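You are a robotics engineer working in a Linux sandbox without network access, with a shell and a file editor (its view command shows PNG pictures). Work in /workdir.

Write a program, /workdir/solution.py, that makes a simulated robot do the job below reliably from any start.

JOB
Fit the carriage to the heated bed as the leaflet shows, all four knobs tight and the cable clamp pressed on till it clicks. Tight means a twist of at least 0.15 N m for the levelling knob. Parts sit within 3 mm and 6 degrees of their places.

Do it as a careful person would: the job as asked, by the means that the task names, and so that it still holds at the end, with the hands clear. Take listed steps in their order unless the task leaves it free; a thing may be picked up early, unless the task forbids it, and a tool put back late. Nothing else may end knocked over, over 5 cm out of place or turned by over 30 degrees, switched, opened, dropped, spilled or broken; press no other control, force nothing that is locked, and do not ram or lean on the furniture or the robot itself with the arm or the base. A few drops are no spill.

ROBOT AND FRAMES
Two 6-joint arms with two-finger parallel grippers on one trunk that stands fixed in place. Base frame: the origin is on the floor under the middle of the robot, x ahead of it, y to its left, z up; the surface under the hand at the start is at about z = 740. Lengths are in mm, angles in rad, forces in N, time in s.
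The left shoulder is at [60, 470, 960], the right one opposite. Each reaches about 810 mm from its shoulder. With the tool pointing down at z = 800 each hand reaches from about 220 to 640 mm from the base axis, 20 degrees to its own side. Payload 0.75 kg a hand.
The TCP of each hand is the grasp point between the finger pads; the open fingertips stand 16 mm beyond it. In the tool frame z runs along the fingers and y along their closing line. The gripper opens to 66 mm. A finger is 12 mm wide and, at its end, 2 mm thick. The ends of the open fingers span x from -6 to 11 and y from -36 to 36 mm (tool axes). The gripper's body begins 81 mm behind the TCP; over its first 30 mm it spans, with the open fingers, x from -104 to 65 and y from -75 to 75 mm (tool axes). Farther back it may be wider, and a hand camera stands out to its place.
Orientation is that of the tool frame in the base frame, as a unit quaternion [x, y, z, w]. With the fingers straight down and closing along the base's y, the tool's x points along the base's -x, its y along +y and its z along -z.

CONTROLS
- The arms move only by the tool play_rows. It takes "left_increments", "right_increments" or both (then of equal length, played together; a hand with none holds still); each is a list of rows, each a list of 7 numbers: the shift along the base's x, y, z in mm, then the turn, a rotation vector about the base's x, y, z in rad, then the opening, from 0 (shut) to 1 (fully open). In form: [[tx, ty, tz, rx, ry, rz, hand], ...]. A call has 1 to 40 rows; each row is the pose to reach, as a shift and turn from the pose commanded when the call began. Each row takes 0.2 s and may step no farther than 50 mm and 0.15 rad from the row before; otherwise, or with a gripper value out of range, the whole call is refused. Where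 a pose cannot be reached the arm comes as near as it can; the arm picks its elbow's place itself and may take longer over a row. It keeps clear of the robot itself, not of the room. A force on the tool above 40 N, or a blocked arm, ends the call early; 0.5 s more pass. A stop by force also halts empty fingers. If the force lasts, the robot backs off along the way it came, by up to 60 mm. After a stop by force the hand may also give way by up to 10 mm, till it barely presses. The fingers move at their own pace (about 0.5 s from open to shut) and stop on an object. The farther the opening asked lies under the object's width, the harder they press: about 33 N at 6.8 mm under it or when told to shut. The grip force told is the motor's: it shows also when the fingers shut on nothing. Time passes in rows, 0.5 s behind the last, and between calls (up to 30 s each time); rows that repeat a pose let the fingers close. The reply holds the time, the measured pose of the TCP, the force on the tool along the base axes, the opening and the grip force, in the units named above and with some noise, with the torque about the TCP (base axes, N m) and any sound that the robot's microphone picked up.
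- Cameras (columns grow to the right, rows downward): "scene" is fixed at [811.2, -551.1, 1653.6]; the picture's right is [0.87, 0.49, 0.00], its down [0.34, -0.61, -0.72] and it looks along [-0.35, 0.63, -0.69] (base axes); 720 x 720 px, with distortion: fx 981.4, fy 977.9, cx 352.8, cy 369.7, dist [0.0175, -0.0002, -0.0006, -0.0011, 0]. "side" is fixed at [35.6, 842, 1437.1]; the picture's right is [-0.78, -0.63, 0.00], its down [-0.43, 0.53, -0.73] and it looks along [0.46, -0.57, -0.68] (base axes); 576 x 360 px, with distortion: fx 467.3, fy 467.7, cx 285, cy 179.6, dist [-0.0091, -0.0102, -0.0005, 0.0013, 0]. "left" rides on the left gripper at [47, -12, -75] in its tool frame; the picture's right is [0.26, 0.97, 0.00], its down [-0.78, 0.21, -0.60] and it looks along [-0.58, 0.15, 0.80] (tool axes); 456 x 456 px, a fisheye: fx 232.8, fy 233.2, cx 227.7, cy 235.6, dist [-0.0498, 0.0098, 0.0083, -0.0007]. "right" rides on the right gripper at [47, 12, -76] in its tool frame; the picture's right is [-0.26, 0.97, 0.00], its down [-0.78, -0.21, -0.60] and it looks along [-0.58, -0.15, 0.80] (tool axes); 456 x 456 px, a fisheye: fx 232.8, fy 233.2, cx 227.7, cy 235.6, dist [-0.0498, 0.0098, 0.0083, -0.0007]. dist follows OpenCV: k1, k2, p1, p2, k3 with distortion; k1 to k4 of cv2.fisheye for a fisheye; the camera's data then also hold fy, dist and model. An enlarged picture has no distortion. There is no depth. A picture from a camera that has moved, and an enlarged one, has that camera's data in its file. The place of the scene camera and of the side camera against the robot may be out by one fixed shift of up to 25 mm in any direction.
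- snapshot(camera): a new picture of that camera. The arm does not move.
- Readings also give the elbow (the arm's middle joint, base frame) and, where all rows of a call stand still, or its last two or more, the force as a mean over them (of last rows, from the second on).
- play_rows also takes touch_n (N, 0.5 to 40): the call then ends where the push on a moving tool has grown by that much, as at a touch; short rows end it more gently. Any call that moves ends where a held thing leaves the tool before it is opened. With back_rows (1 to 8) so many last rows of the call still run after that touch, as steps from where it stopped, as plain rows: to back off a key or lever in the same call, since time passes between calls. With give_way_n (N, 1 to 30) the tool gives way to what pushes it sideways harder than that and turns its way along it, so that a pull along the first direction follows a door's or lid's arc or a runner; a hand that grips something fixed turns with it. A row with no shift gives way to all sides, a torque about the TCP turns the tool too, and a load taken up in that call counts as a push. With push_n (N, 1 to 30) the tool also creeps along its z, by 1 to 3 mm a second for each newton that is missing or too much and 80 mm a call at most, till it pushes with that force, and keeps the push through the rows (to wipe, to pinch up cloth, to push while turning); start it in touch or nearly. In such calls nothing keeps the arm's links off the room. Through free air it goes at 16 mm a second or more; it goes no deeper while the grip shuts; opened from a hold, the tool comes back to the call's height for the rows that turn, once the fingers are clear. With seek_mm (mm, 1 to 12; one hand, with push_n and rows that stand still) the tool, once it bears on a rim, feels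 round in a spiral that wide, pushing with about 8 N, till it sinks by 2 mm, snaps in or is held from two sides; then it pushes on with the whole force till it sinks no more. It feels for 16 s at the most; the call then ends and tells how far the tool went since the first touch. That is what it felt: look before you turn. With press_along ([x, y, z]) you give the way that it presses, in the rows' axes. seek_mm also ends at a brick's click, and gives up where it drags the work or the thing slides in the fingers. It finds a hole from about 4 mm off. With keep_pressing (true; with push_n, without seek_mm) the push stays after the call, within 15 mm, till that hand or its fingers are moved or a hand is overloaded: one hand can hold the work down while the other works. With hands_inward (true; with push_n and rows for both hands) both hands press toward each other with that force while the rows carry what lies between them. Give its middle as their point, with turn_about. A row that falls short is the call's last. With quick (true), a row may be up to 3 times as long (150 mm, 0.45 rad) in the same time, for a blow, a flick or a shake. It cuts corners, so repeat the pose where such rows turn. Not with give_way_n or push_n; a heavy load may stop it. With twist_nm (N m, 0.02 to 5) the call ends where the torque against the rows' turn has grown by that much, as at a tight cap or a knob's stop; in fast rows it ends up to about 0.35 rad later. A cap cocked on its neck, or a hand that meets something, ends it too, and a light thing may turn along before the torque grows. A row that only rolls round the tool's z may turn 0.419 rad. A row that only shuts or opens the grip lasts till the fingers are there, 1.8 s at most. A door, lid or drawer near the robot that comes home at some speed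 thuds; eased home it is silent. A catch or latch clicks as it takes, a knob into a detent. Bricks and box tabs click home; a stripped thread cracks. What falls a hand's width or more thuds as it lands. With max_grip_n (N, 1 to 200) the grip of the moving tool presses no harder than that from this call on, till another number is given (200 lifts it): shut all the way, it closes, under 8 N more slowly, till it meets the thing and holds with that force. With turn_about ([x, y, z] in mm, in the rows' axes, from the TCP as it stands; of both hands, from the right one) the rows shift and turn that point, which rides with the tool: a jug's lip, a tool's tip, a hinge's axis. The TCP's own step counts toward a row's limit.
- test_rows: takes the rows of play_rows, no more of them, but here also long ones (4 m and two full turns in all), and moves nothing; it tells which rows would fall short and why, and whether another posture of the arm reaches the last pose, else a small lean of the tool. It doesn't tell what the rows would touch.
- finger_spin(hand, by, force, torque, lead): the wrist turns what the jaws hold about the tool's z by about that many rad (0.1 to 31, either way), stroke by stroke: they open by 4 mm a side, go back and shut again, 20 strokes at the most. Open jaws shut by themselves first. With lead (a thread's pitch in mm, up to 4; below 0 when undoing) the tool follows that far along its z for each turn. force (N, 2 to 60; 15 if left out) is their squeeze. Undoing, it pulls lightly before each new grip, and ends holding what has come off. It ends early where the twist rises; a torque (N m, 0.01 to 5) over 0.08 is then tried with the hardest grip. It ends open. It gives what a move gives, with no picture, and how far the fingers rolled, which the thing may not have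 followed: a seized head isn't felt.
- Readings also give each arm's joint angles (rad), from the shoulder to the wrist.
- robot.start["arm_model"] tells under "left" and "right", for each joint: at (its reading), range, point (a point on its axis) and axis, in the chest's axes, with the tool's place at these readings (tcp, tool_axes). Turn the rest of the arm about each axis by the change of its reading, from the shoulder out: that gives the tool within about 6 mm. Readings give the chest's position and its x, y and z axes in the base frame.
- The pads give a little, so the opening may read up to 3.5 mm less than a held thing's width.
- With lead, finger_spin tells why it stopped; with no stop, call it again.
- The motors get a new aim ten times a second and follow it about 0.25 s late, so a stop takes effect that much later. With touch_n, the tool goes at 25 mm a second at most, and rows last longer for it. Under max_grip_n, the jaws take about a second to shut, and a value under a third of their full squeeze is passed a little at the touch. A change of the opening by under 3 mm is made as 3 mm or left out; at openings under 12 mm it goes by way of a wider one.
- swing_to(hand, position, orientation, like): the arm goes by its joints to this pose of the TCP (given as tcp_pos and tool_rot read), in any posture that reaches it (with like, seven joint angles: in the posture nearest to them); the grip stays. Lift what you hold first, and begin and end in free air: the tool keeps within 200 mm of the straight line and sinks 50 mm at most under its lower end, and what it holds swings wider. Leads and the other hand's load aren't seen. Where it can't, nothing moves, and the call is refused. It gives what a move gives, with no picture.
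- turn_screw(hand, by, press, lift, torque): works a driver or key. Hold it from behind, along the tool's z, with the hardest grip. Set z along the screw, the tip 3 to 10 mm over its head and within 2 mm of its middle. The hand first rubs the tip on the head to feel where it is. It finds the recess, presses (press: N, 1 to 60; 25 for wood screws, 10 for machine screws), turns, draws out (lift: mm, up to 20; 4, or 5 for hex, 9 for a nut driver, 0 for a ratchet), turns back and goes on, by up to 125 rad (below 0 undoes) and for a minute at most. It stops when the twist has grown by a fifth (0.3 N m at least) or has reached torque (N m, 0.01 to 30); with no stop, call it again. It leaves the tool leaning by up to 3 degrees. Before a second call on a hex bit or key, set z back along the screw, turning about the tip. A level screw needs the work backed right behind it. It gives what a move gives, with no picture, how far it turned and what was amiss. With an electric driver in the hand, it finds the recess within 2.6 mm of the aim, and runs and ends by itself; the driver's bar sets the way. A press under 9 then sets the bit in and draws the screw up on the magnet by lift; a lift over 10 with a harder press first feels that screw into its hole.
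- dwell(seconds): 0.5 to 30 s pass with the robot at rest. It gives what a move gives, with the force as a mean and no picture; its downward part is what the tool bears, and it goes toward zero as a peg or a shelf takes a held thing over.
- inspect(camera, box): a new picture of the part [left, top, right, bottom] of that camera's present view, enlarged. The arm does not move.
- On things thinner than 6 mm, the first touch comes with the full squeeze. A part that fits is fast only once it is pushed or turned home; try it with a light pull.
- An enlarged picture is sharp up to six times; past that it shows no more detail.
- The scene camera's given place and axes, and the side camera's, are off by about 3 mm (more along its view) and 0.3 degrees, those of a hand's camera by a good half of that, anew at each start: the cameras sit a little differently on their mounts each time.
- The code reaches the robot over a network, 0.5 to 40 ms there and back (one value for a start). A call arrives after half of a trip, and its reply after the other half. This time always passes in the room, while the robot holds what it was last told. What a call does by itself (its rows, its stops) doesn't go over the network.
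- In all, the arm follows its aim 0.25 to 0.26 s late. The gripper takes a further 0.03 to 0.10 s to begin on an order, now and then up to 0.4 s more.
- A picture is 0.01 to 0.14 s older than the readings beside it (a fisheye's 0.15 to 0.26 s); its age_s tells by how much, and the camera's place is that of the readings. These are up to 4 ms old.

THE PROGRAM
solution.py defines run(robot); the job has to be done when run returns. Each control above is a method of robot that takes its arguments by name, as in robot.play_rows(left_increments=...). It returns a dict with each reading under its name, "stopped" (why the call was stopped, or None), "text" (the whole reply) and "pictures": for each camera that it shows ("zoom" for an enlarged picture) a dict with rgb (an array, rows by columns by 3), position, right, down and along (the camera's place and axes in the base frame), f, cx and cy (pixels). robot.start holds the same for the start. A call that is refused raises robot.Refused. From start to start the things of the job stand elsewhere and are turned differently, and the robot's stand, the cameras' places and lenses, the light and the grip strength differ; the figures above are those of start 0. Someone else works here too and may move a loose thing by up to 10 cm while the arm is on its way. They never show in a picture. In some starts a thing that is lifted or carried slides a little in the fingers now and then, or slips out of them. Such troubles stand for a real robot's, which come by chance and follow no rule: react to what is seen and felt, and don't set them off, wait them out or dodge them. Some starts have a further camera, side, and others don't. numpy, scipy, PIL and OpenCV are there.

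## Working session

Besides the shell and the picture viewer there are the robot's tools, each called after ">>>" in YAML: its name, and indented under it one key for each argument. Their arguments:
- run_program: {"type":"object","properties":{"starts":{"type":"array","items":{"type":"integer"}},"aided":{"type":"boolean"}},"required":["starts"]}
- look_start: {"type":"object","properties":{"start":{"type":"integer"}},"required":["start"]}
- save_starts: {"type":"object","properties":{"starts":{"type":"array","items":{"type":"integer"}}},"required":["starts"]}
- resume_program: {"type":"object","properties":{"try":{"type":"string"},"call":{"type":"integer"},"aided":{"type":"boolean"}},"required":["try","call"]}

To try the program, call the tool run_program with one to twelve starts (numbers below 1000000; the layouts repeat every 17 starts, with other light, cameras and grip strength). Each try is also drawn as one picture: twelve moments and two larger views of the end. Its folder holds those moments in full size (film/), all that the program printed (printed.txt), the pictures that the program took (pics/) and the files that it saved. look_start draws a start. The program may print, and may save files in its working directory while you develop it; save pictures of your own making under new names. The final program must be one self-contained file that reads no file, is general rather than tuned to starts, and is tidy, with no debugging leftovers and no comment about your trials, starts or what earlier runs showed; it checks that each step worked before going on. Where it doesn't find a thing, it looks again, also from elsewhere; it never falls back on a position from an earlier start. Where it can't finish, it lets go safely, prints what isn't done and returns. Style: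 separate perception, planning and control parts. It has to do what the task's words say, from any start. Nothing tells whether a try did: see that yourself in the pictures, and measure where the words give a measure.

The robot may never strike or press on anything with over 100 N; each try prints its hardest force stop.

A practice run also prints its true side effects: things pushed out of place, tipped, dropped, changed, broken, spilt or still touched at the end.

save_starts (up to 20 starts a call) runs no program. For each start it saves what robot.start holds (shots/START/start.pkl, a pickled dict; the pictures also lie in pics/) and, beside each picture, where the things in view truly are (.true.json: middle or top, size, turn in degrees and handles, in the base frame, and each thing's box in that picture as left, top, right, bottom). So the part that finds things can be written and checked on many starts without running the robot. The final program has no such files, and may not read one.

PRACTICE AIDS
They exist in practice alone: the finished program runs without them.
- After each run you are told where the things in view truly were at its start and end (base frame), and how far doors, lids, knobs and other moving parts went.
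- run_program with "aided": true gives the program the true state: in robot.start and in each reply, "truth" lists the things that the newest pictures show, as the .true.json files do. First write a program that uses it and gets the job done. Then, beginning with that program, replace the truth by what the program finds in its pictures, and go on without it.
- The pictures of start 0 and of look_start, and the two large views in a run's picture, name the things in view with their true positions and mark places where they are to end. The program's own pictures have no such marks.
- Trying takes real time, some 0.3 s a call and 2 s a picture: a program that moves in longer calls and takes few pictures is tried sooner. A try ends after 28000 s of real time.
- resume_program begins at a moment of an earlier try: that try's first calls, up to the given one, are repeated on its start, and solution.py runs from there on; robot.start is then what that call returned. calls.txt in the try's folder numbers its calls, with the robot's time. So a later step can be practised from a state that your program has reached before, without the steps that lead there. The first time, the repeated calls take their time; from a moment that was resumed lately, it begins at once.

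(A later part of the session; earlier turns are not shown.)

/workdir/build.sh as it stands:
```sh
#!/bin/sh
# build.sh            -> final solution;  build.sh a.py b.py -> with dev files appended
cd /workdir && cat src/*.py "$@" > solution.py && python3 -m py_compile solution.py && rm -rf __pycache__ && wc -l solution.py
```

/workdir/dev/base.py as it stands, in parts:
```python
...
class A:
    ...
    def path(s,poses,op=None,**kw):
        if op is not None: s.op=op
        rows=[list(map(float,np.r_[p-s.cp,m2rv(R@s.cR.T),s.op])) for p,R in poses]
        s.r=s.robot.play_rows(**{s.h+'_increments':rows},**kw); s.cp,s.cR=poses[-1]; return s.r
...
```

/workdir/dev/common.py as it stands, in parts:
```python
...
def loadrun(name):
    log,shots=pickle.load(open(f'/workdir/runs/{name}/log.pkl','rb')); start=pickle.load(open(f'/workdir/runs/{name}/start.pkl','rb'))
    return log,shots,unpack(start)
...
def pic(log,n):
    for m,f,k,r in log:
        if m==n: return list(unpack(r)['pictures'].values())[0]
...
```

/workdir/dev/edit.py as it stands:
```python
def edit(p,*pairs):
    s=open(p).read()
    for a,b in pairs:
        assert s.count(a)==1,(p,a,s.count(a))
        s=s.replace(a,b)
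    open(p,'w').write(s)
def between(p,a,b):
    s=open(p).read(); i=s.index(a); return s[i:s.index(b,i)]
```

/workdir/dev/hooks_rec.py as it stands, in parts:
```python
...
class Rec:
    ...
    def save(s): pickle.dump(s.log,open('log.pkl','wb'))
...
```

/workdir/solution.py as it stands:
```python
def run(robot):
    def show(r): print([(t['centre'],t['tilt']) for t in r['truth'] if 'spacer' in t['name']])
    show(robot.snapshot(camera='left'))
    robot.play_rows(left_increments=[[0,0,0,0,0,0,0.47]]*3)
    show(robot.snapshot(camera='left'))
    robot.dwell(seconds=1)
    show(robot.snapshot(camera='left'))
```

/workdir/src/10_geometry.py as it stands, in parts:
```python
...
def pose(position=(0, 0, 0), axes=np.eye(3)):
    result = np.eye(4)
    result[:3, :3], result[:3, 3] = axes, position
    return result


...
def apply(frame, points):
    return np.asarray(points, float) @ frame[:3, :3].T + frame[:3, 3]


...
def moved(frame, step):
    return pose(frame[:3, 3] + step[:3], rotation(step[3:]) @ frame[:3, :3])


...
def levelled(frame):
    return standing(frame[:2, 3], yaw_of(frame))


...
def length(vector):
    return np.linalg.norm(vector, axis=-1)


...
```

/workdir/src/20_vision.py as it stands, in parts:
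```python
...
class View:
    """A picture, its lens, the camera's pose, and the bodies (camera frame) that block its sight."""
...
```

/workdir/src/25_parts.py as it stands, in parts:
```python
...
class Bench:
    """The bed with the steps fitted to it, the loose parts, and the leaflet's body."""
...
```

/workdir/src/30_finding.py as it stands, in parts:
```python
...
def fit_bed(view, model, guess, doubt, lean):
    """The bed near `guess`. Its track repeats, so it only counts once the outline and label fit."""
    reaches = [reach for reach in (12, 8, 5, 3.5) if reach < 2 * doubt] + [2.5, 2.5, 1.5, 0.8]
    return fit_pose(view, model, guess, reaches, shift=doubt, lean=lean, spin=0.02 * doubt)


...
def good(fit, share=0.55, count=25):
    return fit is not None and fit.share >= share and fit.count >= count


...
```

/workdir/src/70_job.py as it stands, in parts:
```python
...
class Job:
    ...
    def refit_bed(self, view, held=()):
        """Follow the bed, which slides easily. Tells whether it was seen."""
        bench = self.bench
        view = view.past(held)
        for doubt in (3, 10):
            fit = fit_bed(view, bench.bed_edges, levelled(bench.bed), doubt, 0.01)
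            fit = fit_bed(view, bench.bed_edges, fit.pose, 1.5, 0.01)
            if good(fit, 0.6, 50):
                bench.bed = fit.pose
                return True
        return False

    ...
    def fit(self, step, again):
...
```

View /workdir/v/a.png

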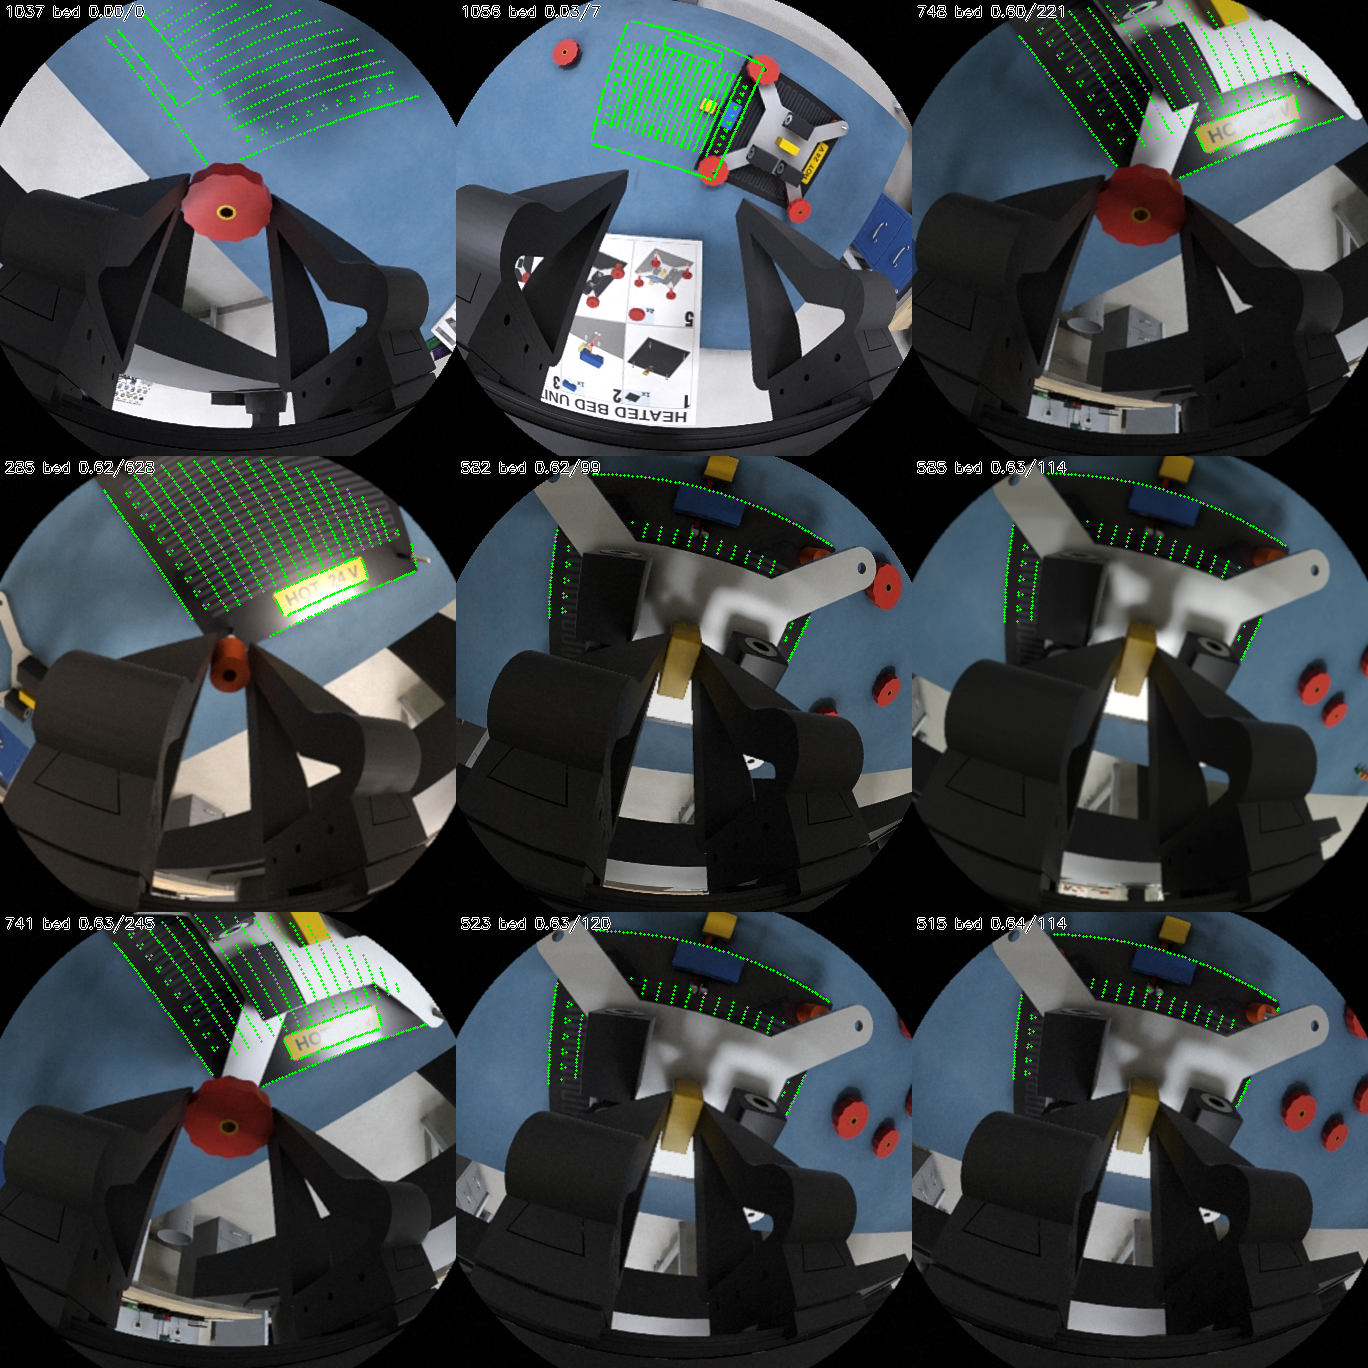

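>>> resume_program:
  try: "040_start65"
  call: 280
  aided: true

```text
start 65: the program ran to its end; ended at 385 s after 5 calls; force stops 0; side effects: none; picture: runs/041_start65/film.png
truly, at the start (base frame, mm): heated bed middle [488.0, 266.0, 758.0], turned -91.0 degrees; bed carriage middle [434.0, 550.0, 752.0], turned -108.0 degrees; silicone spacer middle [287.0, 135.0, 749.0], turned -95.0 degrees; silicone spacer middle [393.0, 145.0, 749.0], turned -102.0 degrees; silicone spacer middle [366.0, 1.0, 749.0], turned -59.0 degrees; silicone spacer middle [307.0, 86.0, 749.0], turned -109.0 degrees; cable clamp middle [530.0, -53.0, 747.0], turned -113.0 degrees; levelling knob middle [345.0, 156.0, 747.0], turned -77.0 degrees; levelling knob middle [419.0, 15.0, 747.0], turned -90.0 degrees; levelling knob middle [426.0, 94.0, 747.0], turned -105.0 degrees; levelling knob middle [533.0, 9.0, 747.0], turned -102.0 degrees; terminal block middle [370.0, -280.0, 750.0], turned -90.0 degrees; plug-in relay middle [370.0, -335.0, 751.0], turned -90.0 degrees; plug-in relay middle [370.0, -390.0, 751.0], turned -90.0 degrees; main board middle [490.0, -370.0, 752.0], turned -90.0 degrees; leaflet middle [749.0, 371.0, 873.0], turned -77.0 degrees
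truly, at the end (base frame, mm): heated bed middle [487.0, 266.0, 758.0], turned -91.0 degrees; bed carriage middle [434.0, 550.0, 752.0], turned -108.0 degrees; silicone spacer middle [287.0, 135.0, 749.0], turned -95.0 degrees; silicone spacer middle [546.0, 193.0, 769.0], turned -129.0 degrees; silicone spacer middle [366.0, 1.0, 749.0], turned -59.0 degrees; silicone spacer middle [307.0, 86.0, 749.0], turned -109.0 degrees; cable clamp middle [552.0, 266.0, 750.0], turned -91.0 degrees; levelling knob middle [345.0, 156.0, 747.0], turned -77.0 degrees; levelling knob middle [419.0, 15.0, 747.0], turned -90.0 degrees; levelling knob middle [426.0, 94.0, 747.0], turned -105.0 degrees; levelling knob middle [533.0, 9.0, 747.0], turned -102.0 degrees; leaflet middle [749.0, 371.0, 873.0], turned -77.0 degrees; plug-in relay middle [370.0, -390.0, 751.0], turned -90.0 degrees; plug-in relay middle [370.0, -335.0, 751.0], turned -90.0 degrees; terminal block middle [370.0, -280.0, 750.0], turned -90.0 degrees; main board middle [490.0, -370.0, 752.0], turned -90.0 degrees
[([287.0, 135.0, 749.0], 0), ([546.0, 193.0, 769.0], 0), ([366.0, 1.0, 749.0], 0), ([307.0, 86.0, 749.0], 0)]
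[([287.0, 135.0, 749.0], 0), ([546.0, 193.0, 769.0], 0), ([366.0, 1.0, 749.0], 0), ([307.0, 86.0, 749.0], 0)]
[([287.0, 135.0, 749.0], 0), ([546.0, 193.0, 769.0], 0), ([366.0, 1.0, 749.0], 0), ([307.0, 86.0, 749.0], 0)]
```

```bash
cd /workdir && cat > dev/t65.py <<'EOF'
__name__='x'
exec(open('/workdir/dev/t61.py').read())
import os
from multiprocessing import Pool
def job(run):
    rng=np.random.default_rng(1); log,shots,_=loadrun(run); S=pickle.load(open(f'/workdir/runs/{run}/states.pkl','rb')); out=[]
    beds=[s for s in shots if s['tag']=='bed' and s['fit'][1]>0.55]
    beds=sorted(beds,key=lambda s:s['fit'][1]); beds=beds[:4]+beds[4::14]
    for s in beds:
        call,P,B=s['views'][0]; v=View(pic(log,call),P,B); k=[c for c in sorted(S) if c<=call]
        b=Bench(); b.fitted=[STEPS[i] for i in pickle.loads(S[k[-1]])['bench']['fitted']] if k else []
        T=s['fit'][0]
        for trial in range(7):
            a=rng.uniform(0,6.3); r=[0,5.5,5.5,8,11,16,25][trial]; sh=r*np.array([np.cos(a),np.sin(a),0]) if trial!=1 else 5.5*T[:3,1]
            G=moved(T,np.r_[sh,0,0,rng.normal()*0.002*r]); fits=[]
            for doubt in (3,10):
                f=fit_bed(v,b.bed_edges,levelled(G),doubt,0.01); fits.append(fit_bed(v,b.bed_edges,f.pose,1.5,0.01))
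            err=[length(apply(f.pose,STUDS)-apply(T,STUDS)).max() for f in fits]
            out.append([r,fits[0].share,fits[0].count,err[0],fits[1].share,fits[1].count,err[1],length(fits[0].pose[:3,3]-fits[1].pose[:3,3]),length(fits[1].pose[:3,3]-G[:3,3])])
    return out
runs=[os.path.basename(d) for d in sorted(glob.glob('/workdir/runs/040_*'))]
R=np.array(sum(map(job,runs),[])); np.save('/tmp/R.npy',R)
for i,name in ((1,'doubt3'),(4,'doubt10')):
    w=R[(R[:,i+2]>3)&(R[:,i+1]>=50)]; print(name,'wrong',len(w),'of',len(R),'top shares',np.sort(w[:,i])[::-1][:14])
w=R[(R[:,6]>3)&(R[:,7]<1)&(R[:,5]>=50)]; print('wrong and agreeing',len(w),np.sort(w[:,4])[::-1][:14])
w=R[R[:,0]==0]; print('unmoved: agree',np.percentile(w[:,7],[50,90,100]),'err',np.percentile(w[:,6],[50,90,100]))
EOF
time python3 dev/t65.py
```

```text
doubt3 wrong 374 of 637 top shares [1.   0.82 0.81 0.77 0.68 0.66 0.65 0.64 0.63 0.63 0.63 0.62 0.62 0.62]
doubt10 wrong 179 of 637 top shares [1.   1.   0.98 0.97 0.96 0.96 0.95 0.9  0.9  0.9  0.89 0.78 0.77 0.73]
wrong and agreeing 58 [0.65 0.62 0.6  0.54 0.53 0.51 0.51 0.51 0.5  0.5  0.5  0.49 0.48 0.48]
unmoved: agree [0.   0.01 0.04] err [0.01 0.03 0.18]
real	1m25.497s
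user	1m24.657s
sys	0m0.413s
```

```bash
cd /workdir && python3 - <<'EOF'
import sys; sys.path.insert(0,'/workdir/dev')
from edit import edit
edit('/workdir/src/70_job.py',
 ("""            if good(fit, 0.6, 50):
                bench.bed = fit.pose
""","""            # Glare and shade hide some edges, so fewer have to agree if even the wide search finds it unmoved.
            unmoved = doubt > 3 and length(fit.pose[:2, 3] - bench.bed[:2, 3]) < 2.5
            if good(fit, 0.45 if unmoved else 0.6, 50):
                bench.bed = fit.pose
"""))
EOF
cat > dev/t66.py <<'EOF'
exec(open('/workdir/dev/common.py').read())
import os,re
pat=sys.argv[1]
st=[];he=[]
for d in sorted(glob.glob('/workdir/runs/%s*'%pat)):
    run=os.path.basename(d); t=open(d+'/trace.txt').read()
    mis=re.findall(r'misfit \[([^\]]*)\]',t)
    steps=re.split(r'=====',t)[1:]
    print(run,'sights',[(len(m.split()),max(map(float,m.split()))) for m in mis],'threads',''.join(str(s.count(' thread ')) for s in steps),'strokes',[s.count(' roll ') for s in steps if ' roll ' in s],'wind',re.findall(r'wind \d+ ([\d.]+)',t),'press',re.findall(r'press (\d+)',t)[-1:], 'near',t.count('bring_near'))
    for m in re.finditer(r'\[(\d+) \d+\] +standing (\w+( clamp)?) ([\d.]+)/(\d+)',t): st.append((float(m[4]),int(m[5]),m[2],run[9:],m[1]))
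    for m in re.finditer(r'\[(\d+) \d+\] +held ([\d.]+)/(\d+)',t): he.append((float(m[2]),int(m[3]),run[9:],m[1]))
print('standing',len(st),[s for s in sorted(st) if s[2]!='carriage' or s[0]>.3][:40]); print('held',len(he),sorted(he)[:20])
EOF
python3 dev/t66.py 040
```

```text
040_start56 sights [(9, 2.8), (10, 6.0)] threads 1211111111 strokes [8, 7, 8, 7] wind ['0.33', '0.29', '0.31', '0.28'] press ['16'] near 1
040_start57 sights [(10, 4.4), (9, 1.1)] threads 11111111111 strokes [8, 7, 8, 7] wind ['0.30', '0.28', '0.34', '0.33'] press ['20'] near 1
040_start58 sights [(9, 3.3), (10, 4.0)] threads 1111111111 strokes [8, 7, 8, 8] wind ['0.38', '0.28', '0.35', '0.30'] press ['16'] near 1
040_start59 sights [(8, 3.4), (10, 3.3)] threads 1111111111 strokes [8, 7, 8, 7] wind ['0.30', '0.28', '0.31', '0.29'] press ['20'] near 1
040_start60 sights [(9, 4.2)] threads 11111000000 strokes [] wind [] press ['16'] near 1
040_start61 sights [(10, 4.9)] threads 1111111111 strokes [8, 7, 8, 7] wind ['0.36', '0.28', '0.27', '0.30'] press ['20'] near 2
040_start62 sights [(10, 2.5), (9, 1.9)] threads 11111110111 strokes [8, 7, 8, 7] wind ['0.28', '0.30', '0.32', '0.32'] press ['16'] near 1
040_start63 sights [(8, 2.7)] threads 1111111111 strokes [8, 8, 8, 7] wind ['0.29', '0.33', '0.27', '0.29'] press ['16'] near 0
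040_start64 sights [(10, 2.1)] threads 1111111111 strokes [8, 7, 8, 7] wind ['0.36', '0.33', '0.28', '0.34'] press ['12'] near 1
040_start65 sights [(9, 2.3), (9, 2.2)] threads 11111211111 strokes [8, 7, 8, 7] wind ['0.30', '0.32', '0.27', '0.33'] press ['12'] near 1
040_start66 sights [(10, 3.8), (10, 6.1)] threads 1121111121 strokes [8, 7, 8, 7] wind ['0.27', '0.28', '0.30', '0.27'] press ['16'] near 1
040_start84 sights [(10, 3.8)] threads 1141111111 strokes [8, 7, 8, 7] wind ['0.27', '0.30', '0.28', '0.31'] press ['12'] near 0
standing 841 [(0.11, 6, 'spacer', '63', '629'), (0.13, 31, 'knob', '59', '467'), (0.15, 34, 'knob', '59', '66'), (0.15, 35, 'knob', '65', '823'), (0.15, 36, 'knob', '62', '779'), (0.15, 36, 'knob', '64', '633'), (0.16, 18, 'spacer', '66', '1019'), (0.16, 37, 'knob', '56', '476'), (0.17, 37, 'knob', '84', '530'), (0.2, 21, 'spacer', '57', '49'), (0.22, 22, 'spacer', '61', '51'), (0.22, 24, 'spacer', '66', '49'), (0.24, 27, 'spacer', '62', '778'), (0.26, 29, 'spacer', '60', '50'), (0.29, 32, 'spacer', '63', '630'), (0.34, 38, 'spacer', '58', '707'), (0.42, 33, 'spacer', '59', '734'), (0.56, 43, 'knob', '64', '50'), (0.65, 142, 'knob', '63', '750'), (0.7, 151, 'knob', '58', '1072'), (0.71, 155, 'knob', '66', '813'), (0.71, 155, 'knob', '84', '768'), (0.72, 79, 'spacer', '84', '526'), (0.72, 158, 'knob', '66', '817'), (0.73, 160, 'knob', '84', '770'), (0.74, 81, 'spacer', '84', '211'), (0.75, 83, 'spacer', '59', '531'), (0.75, 83, 'spacer', '66', '552'), (0.75, 164, 'knob', '59', '781'), (0.76, 84, 'spacer', '60', '456'), (0.76, 84, 'spacer', '62', '312'), (0.76, 84, 'spacer', '62', '507'), (0.76, 84, 'spacer', '66', '426'), (0.76, 164, 'knob', '56', '811'), (0.76, 166, 'knob', '64', '628'), (0.76, 167, 'knob', '59', '783'), (0.77, 75, 'cable clamp',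 '57', '48'), (0.77, 167, 'knob', '56', '813'), (0.77, 167, 'knob', '66', '751'), (0.77, 169, 'knob', '58', '771')]
held 518 [(0.28, 31, '84', '375'), (0.35, 38, '66', '419'), (0.36, 40, '57', '357'), (0.36, 43, '66', '119'), (0.37, 40, '60', '305'), (0.38, 41, '64', '288'), (0.38, 42, '66', '545'), (0.39, 42, '56', '399'), (0.42, 46, '58', '486'), (0.42, 46, '59', '307'), (0.42, 46, '62', '368'), (0.42, 46, '63', '278'), (0.42, 46, '65', '632'), (0.42, 46, '84', '519'), (0.42, 50, '65', '118'), (0.44, 48, '59', '369'), (0.44, 48, '84', '204'), (0.45, 49, '58', '349'), (0.45, 49, '62', '500'), (0.45, 49, '65', '459')]
```

```bash
cd /workdir && sed -n '/===== 2 /,/===== 3/p' runs/040_start84/trace.txt | cut -c1-170; sed -n '/===== 1 /,/===== 2/p' runs/040_start56/trace.txt | grep -E "thread|lower" | cut -c1-170;  grep -E "thread|lower" runs/040_start66/trace.txt | cut -c1-170
```

```text
[211 257]===== 2 spacer T(472,296,758 y-98 t0)
[211 257] fetch
[211 257]  pick left [367.04 66.57 740.83]
[215 262]   standing spacer 1.00/109 [366.86 67.25 743.99] [-0.18 0.68 3.17] T(354,66,749 y-120 t0)
[221 270]    settle 5 [0.47 0.44 0.64]
[222 272]   gripped left 13.3 tilt 0.00 open 31 yaw -0.99
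[225 275]   held 0.52/57 [ 0.23 -0.34 -1.24 0.09 0.52 0. ]
[225 275] land
[229 287]  held 0.57/63 [ 0.09 -0.02 0.08 0. -0.18 0. ]
[230 287]  bed True 0.70/614 [ 0.01 0.33 0.11 -0. 0.28 -0.08]
[235 293]  settle 5 [-0.85 0.35 1.41]
[237 294]  held 0.60/66 [-0.01 -0.04 0.1 -0.03 0.12 -0. ]
[238 294]  bed True 0.70/567 [ 0.09 -0.07 0.39 -0.08 0. 0.05]
[259 310]  thread 21 end [-0.3 -0.11 0.57 -0.02 -0.06 -0.09 5.93] at entry [-0.63 -0.06 -0.11 -0.57]
[261 311]  held 0.55/60 [-0.03 -0.02 0.06 0.07 0.14 -0. ]
[262 311]  bed True 0.73/485 [ 0.13 0.15 -0.05 0.01 0.07 -0.02]
[265 313]  held 0.55/60 [-0.04 0.05 -0.04 0.11 0.13 -0. ]
[268 316]  held 0.55/60 [-0. 0.06 -0.19 -0.02 -0.12 0. ]
[269 316]  bed True 0.71/610 [-0.21 -0.15 -0.38 0.07 -0.12 -0.03]
[274 322]  settle 5 [-0.39 0.43 -0.2 ]
[276 323]  held 0.55/61 [ 0.04 -0.09 0.26 0.07 0.13 0. ]
[277 323]  bed True 0.69/557 [-0.07 -0.11 0.48 -0.03 0.04 -0.04]
[297 338]  thread 20 end [-0.23 -0. -0.06 0.02 0.05 0.02 5.51]
[299 339]  held 0.55/61 [-0.01 0.02 -0.04 -0.02 -0.08 0. ]
[300 339]  bed True 0.72/488 [-0.05 0.07 -0.05 -0.07 0.06 0.06]
[303 342]  held 0.55/60 [ 0.01 0.02 -0.01 0.06 -0.08 0. ]
[306 344]  held 0.55/61 [ 0.02 -0.02 0.04 0.03 0.05 0. ]
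[307 344]  bed True 0.71/644 [ 0.14 0.12 -0.24 0.13 -0.14 0.05]
[312 351]  settle 5 [-0.37 0.35 1.49]
[314 352]  held 0.55/61 [-0.04 -0. -0.07 -0.16 0.02 -0. ]
[315 352]  bed True 0.71/570 [-0.02 0.02 0.35 -0.1 0.08 -0.04]
[328 361]  thread 13 end [-0.41 -0.04 -0.03 0.15 0.25 -0.08 4.16] at entry [-0.42 -0.03 -0.08 0.68]
[330 362]  held 0.55/61 [ 0.02 0. 0.05 0.1 -0.02 0. ]
[331 362]  bed True 0.72/488 [ 0.03 0.02 -0.11 0.01 0.11 0. ]
[334 365]  held 0.55/60 [ 0.01 0.02 0. 0.07 -0.05 0. ]
[337 367]  held 0.51/56 [ 0.04 -0.03 0.1 0.13 0.05 0. ]
[338 367]  bed True 0.71/624 [-0.27 -0.19 -0.7 0.07 -0.08 -0.01]
[345 376]  settle 7 [0.12 0.13 0.99]
[347 377]  held 0.56/62 [-0.05 -0.01 -0.09 -0.22 0.07 -0.01]
[348 377]  bed True 0.69/572 [ 0.05 0.18 0.53 -0.04 -0.06 -0.02]
[362 388]  thread 14 end [ 0.53 -0.43 5.42 0.01 0.29 0.15 0.6 ] at entry [-0.1 -0.02 0.57 1.75]
[373 398]  lower 11 end [ 0.7 -0.19 1.6 -0.12 0.07 0.13 1.21]
[375 399]  held 0.28/31 [ 1.43 -1.3 2.84 -0.4 0.42 0. ]
[376 399]  bed True 0.70/351 [ 0.21 -0.25 0.34 -0.06 0.01 0.01]
[376 399] release left
[379 403] see_seated
[381 404]  bed True 0.73/574 [ 0.15 0.1 -0.7 0.05 0.05 -0.01]
[382 404]  standing spacer 0.79/87 [410.06 381.89 745.97] [-0.32 -0.19 0.97] T(399,379,752 y58 t0)
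[382 404]===== 3 spacer T(472,296,758 y-98 t0)
[275 360]  thread 25 end [-0.41 -0.06 -0.66 0.05 0.74 -0.17 4.1 ]
[318 393]  thread 25 end [ 0.67 -0.7 5.18 -0.03 -0.56 -0.31 2.15] at entry [-0.15 -0.01 -0.22 -1.26]
[332 406]  lower 14 end [ 0.21 -0.13 -0.87 -0.31 -1.11 -0.64 7.49]
[129 208]    lower 8 end [ 0.94 1.62 0.16 0.15 -0.05 -0.25 1.65]
[195 283]  thread 22 end [ 0.89 -0.16 4.6 0.7 -0.68 -0.23 0.21] at entry [-0.46 0.26 -0.23 0.25]
[201 289]  lower 6 end [ 0.17 0. 0.26 0.7 -0.6 -0.23 5.62]
[292 370]  thread 34 end [ 1.05 0.1 4.22 0.11 -0.35 -0.21 0.83] at entry [ 0.06 0.36 -0.45 0.71]
[307 383]  lower 15 end [-1.25 1.11 0.33 0.12 -0.12 -0.01 6.17]
[355 433]  thread 11 end [-0.47 0.02 0.04 0.52 0.45 -0.21 6.07] at entry [-0.43 0.04 -0.25 0.11]
[406 470]  thread 32 end [ 1.12 -0.24 4.57 0.05 -0.05 0.32 -0.65] at entry [ 0.18 -0.03 0.41 -0.18]
[417 480]  lower 11 end [ 0.88 -0.14 0.16 -0.08 -0.71 0.41 -3.05]
[470 555]  thread 14 end [ 1.08 -0.3 4.18 0.24 0.17 -0.2 0.91] at entry [-0.03 -0.34 -0.11 -0.24]
[481 565]  lower 11 end [ 1.08 0.09 0.23 0.25 -0.4 -0.18 0.22]
[532 620]  thread 14 end [ 1.28 -0.26 4.85 0.02 -0.27 -0.14 -0.49] at entry [ 0.17 -0.2 0.14 0. ]
[543 630]  lower 11 end [ 0.48 0.32 0.23 -0.23 -0.98 -0.1 -2.33]
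[601 704]  thread 16 end [ 0.02 -0.04 5.1 -0.56 -0.07 -0.01 -3.01] at entry [ 0.52 -0.13 -0.05 -4.03]
[606 709]  lower 5 end [-0.84 0.09 0.17 -0.55 0.02 0.06 0.25]
[670 770]  thread 24 end [ 0.76 -0.41 4.45 0.01 -0.22 0.2 -0.42] at entry [-0.01 -0.07 0.16 1.61]
[804 937]  thread 21 end [ 1.4 -0.17 4.8 0.41 -0.73 -0.59 1.4 ] at entry [ 0.17 0.35 -1.06 -0.05]
[913 1102]  thread 11 end [-0.96 0.27 -1.48 0.33 0.63 -0.17 5.04]
[944 1124]  thread 13 end [ 1.19 -0.55 5.12 -0.29 -0.51 0.22 -1.17] at entry [ 0.01 0.27 0.17 -0.38]
[1068 1299]  thread 14 end [ 0.78 -0.47 5.14 0.78 -0.57 -0.95 -0.46] at entry [ 0.11 0.08 -0.94 1.19]
```

```bash
cd /workdir && ./build.sh && awk 'length>120{print FILENAME": "FNR": "length}' solution.py; cp solution.py dev/versions/v2.py; md5sum solution.py; diff dev/versions/v1.py solution.py
```

```text
1768 solution.py
9897e1a0ec0588a51638113c91e5d03d  solution.py
919,921c919,922
< CRUISE = 60.0
< ROOM = 8.0
< STROKE = 2.75
---
> CRUISE = 60.0  # over the table, for whatever travels
> ROOM = 8.0  # that the hand likes to have round it
> LET_GO = 1.5  # over its seat, a part is let go
> STROKE = 2.75  # of the roll joint, either way
983,985c984,986
<         if reaches(arm, tool) and abs(arm.posture(tool)[5]) < STROKE:
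<             camera_side = tool[:3, 0] @ bench.bed[:3, :3] @ np.array(step.seat) / (length(step.seat[:2]) + 1)
<             options.append((0.3 * camera_side + crowding(tool, opening, bodies), seat))
---
>         outward = tool[:3, 0] @ bench.bed[:3, :2] @ seat[:2, 3] / (length(seat[:2, 3]) + 1)
>         if outward < 0.35 and reaches(arm, tool) and abs(arm.posture(tool)[5]) < STROKE:
>             options.append((0.3 * outward + crowding(shifted(tool, LET_GO * UP), opening, bodies), seat))
1389a1391,1395
>     def look_from(self, lookout):
>         self.left.opening = FULL_OPENING
>         self.travel(self.left, lookout)
>         return self.left.look()
> 
1393,1394c1399
<             self.travel(arm, lookout)
<             view = arm.look()
---
>             view = self.look_from(lookout)
1410c1415,1417
<             if good(fit, 0.6, 50):
---
>             # Glare and shade hide some edges, so fewer have to agree if even the wide search finds it unmoved.
>             unmoved = doubt > 3 and length(fit.pose[:2, 3] - bench.bed[:2, 3]) < 2.5
>             if good(fit, 0.45 if unmoved else 0.6, 50):
1450,1451c1457
<             self.travel(arm, lookout)
<             views.append(arm.look())
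---
>             views.append(self.look_from(lookout))
1684c1690
<                 arm.lower(bench.bed @ shifted(seat, 1.5 * UP), 2.4 if rise > 12 else PACE)
---
>                 arm.lower(bench.bed @ shifted(seat, LET_GO * UP), 2.4 if rise > 12 else PACE)
```

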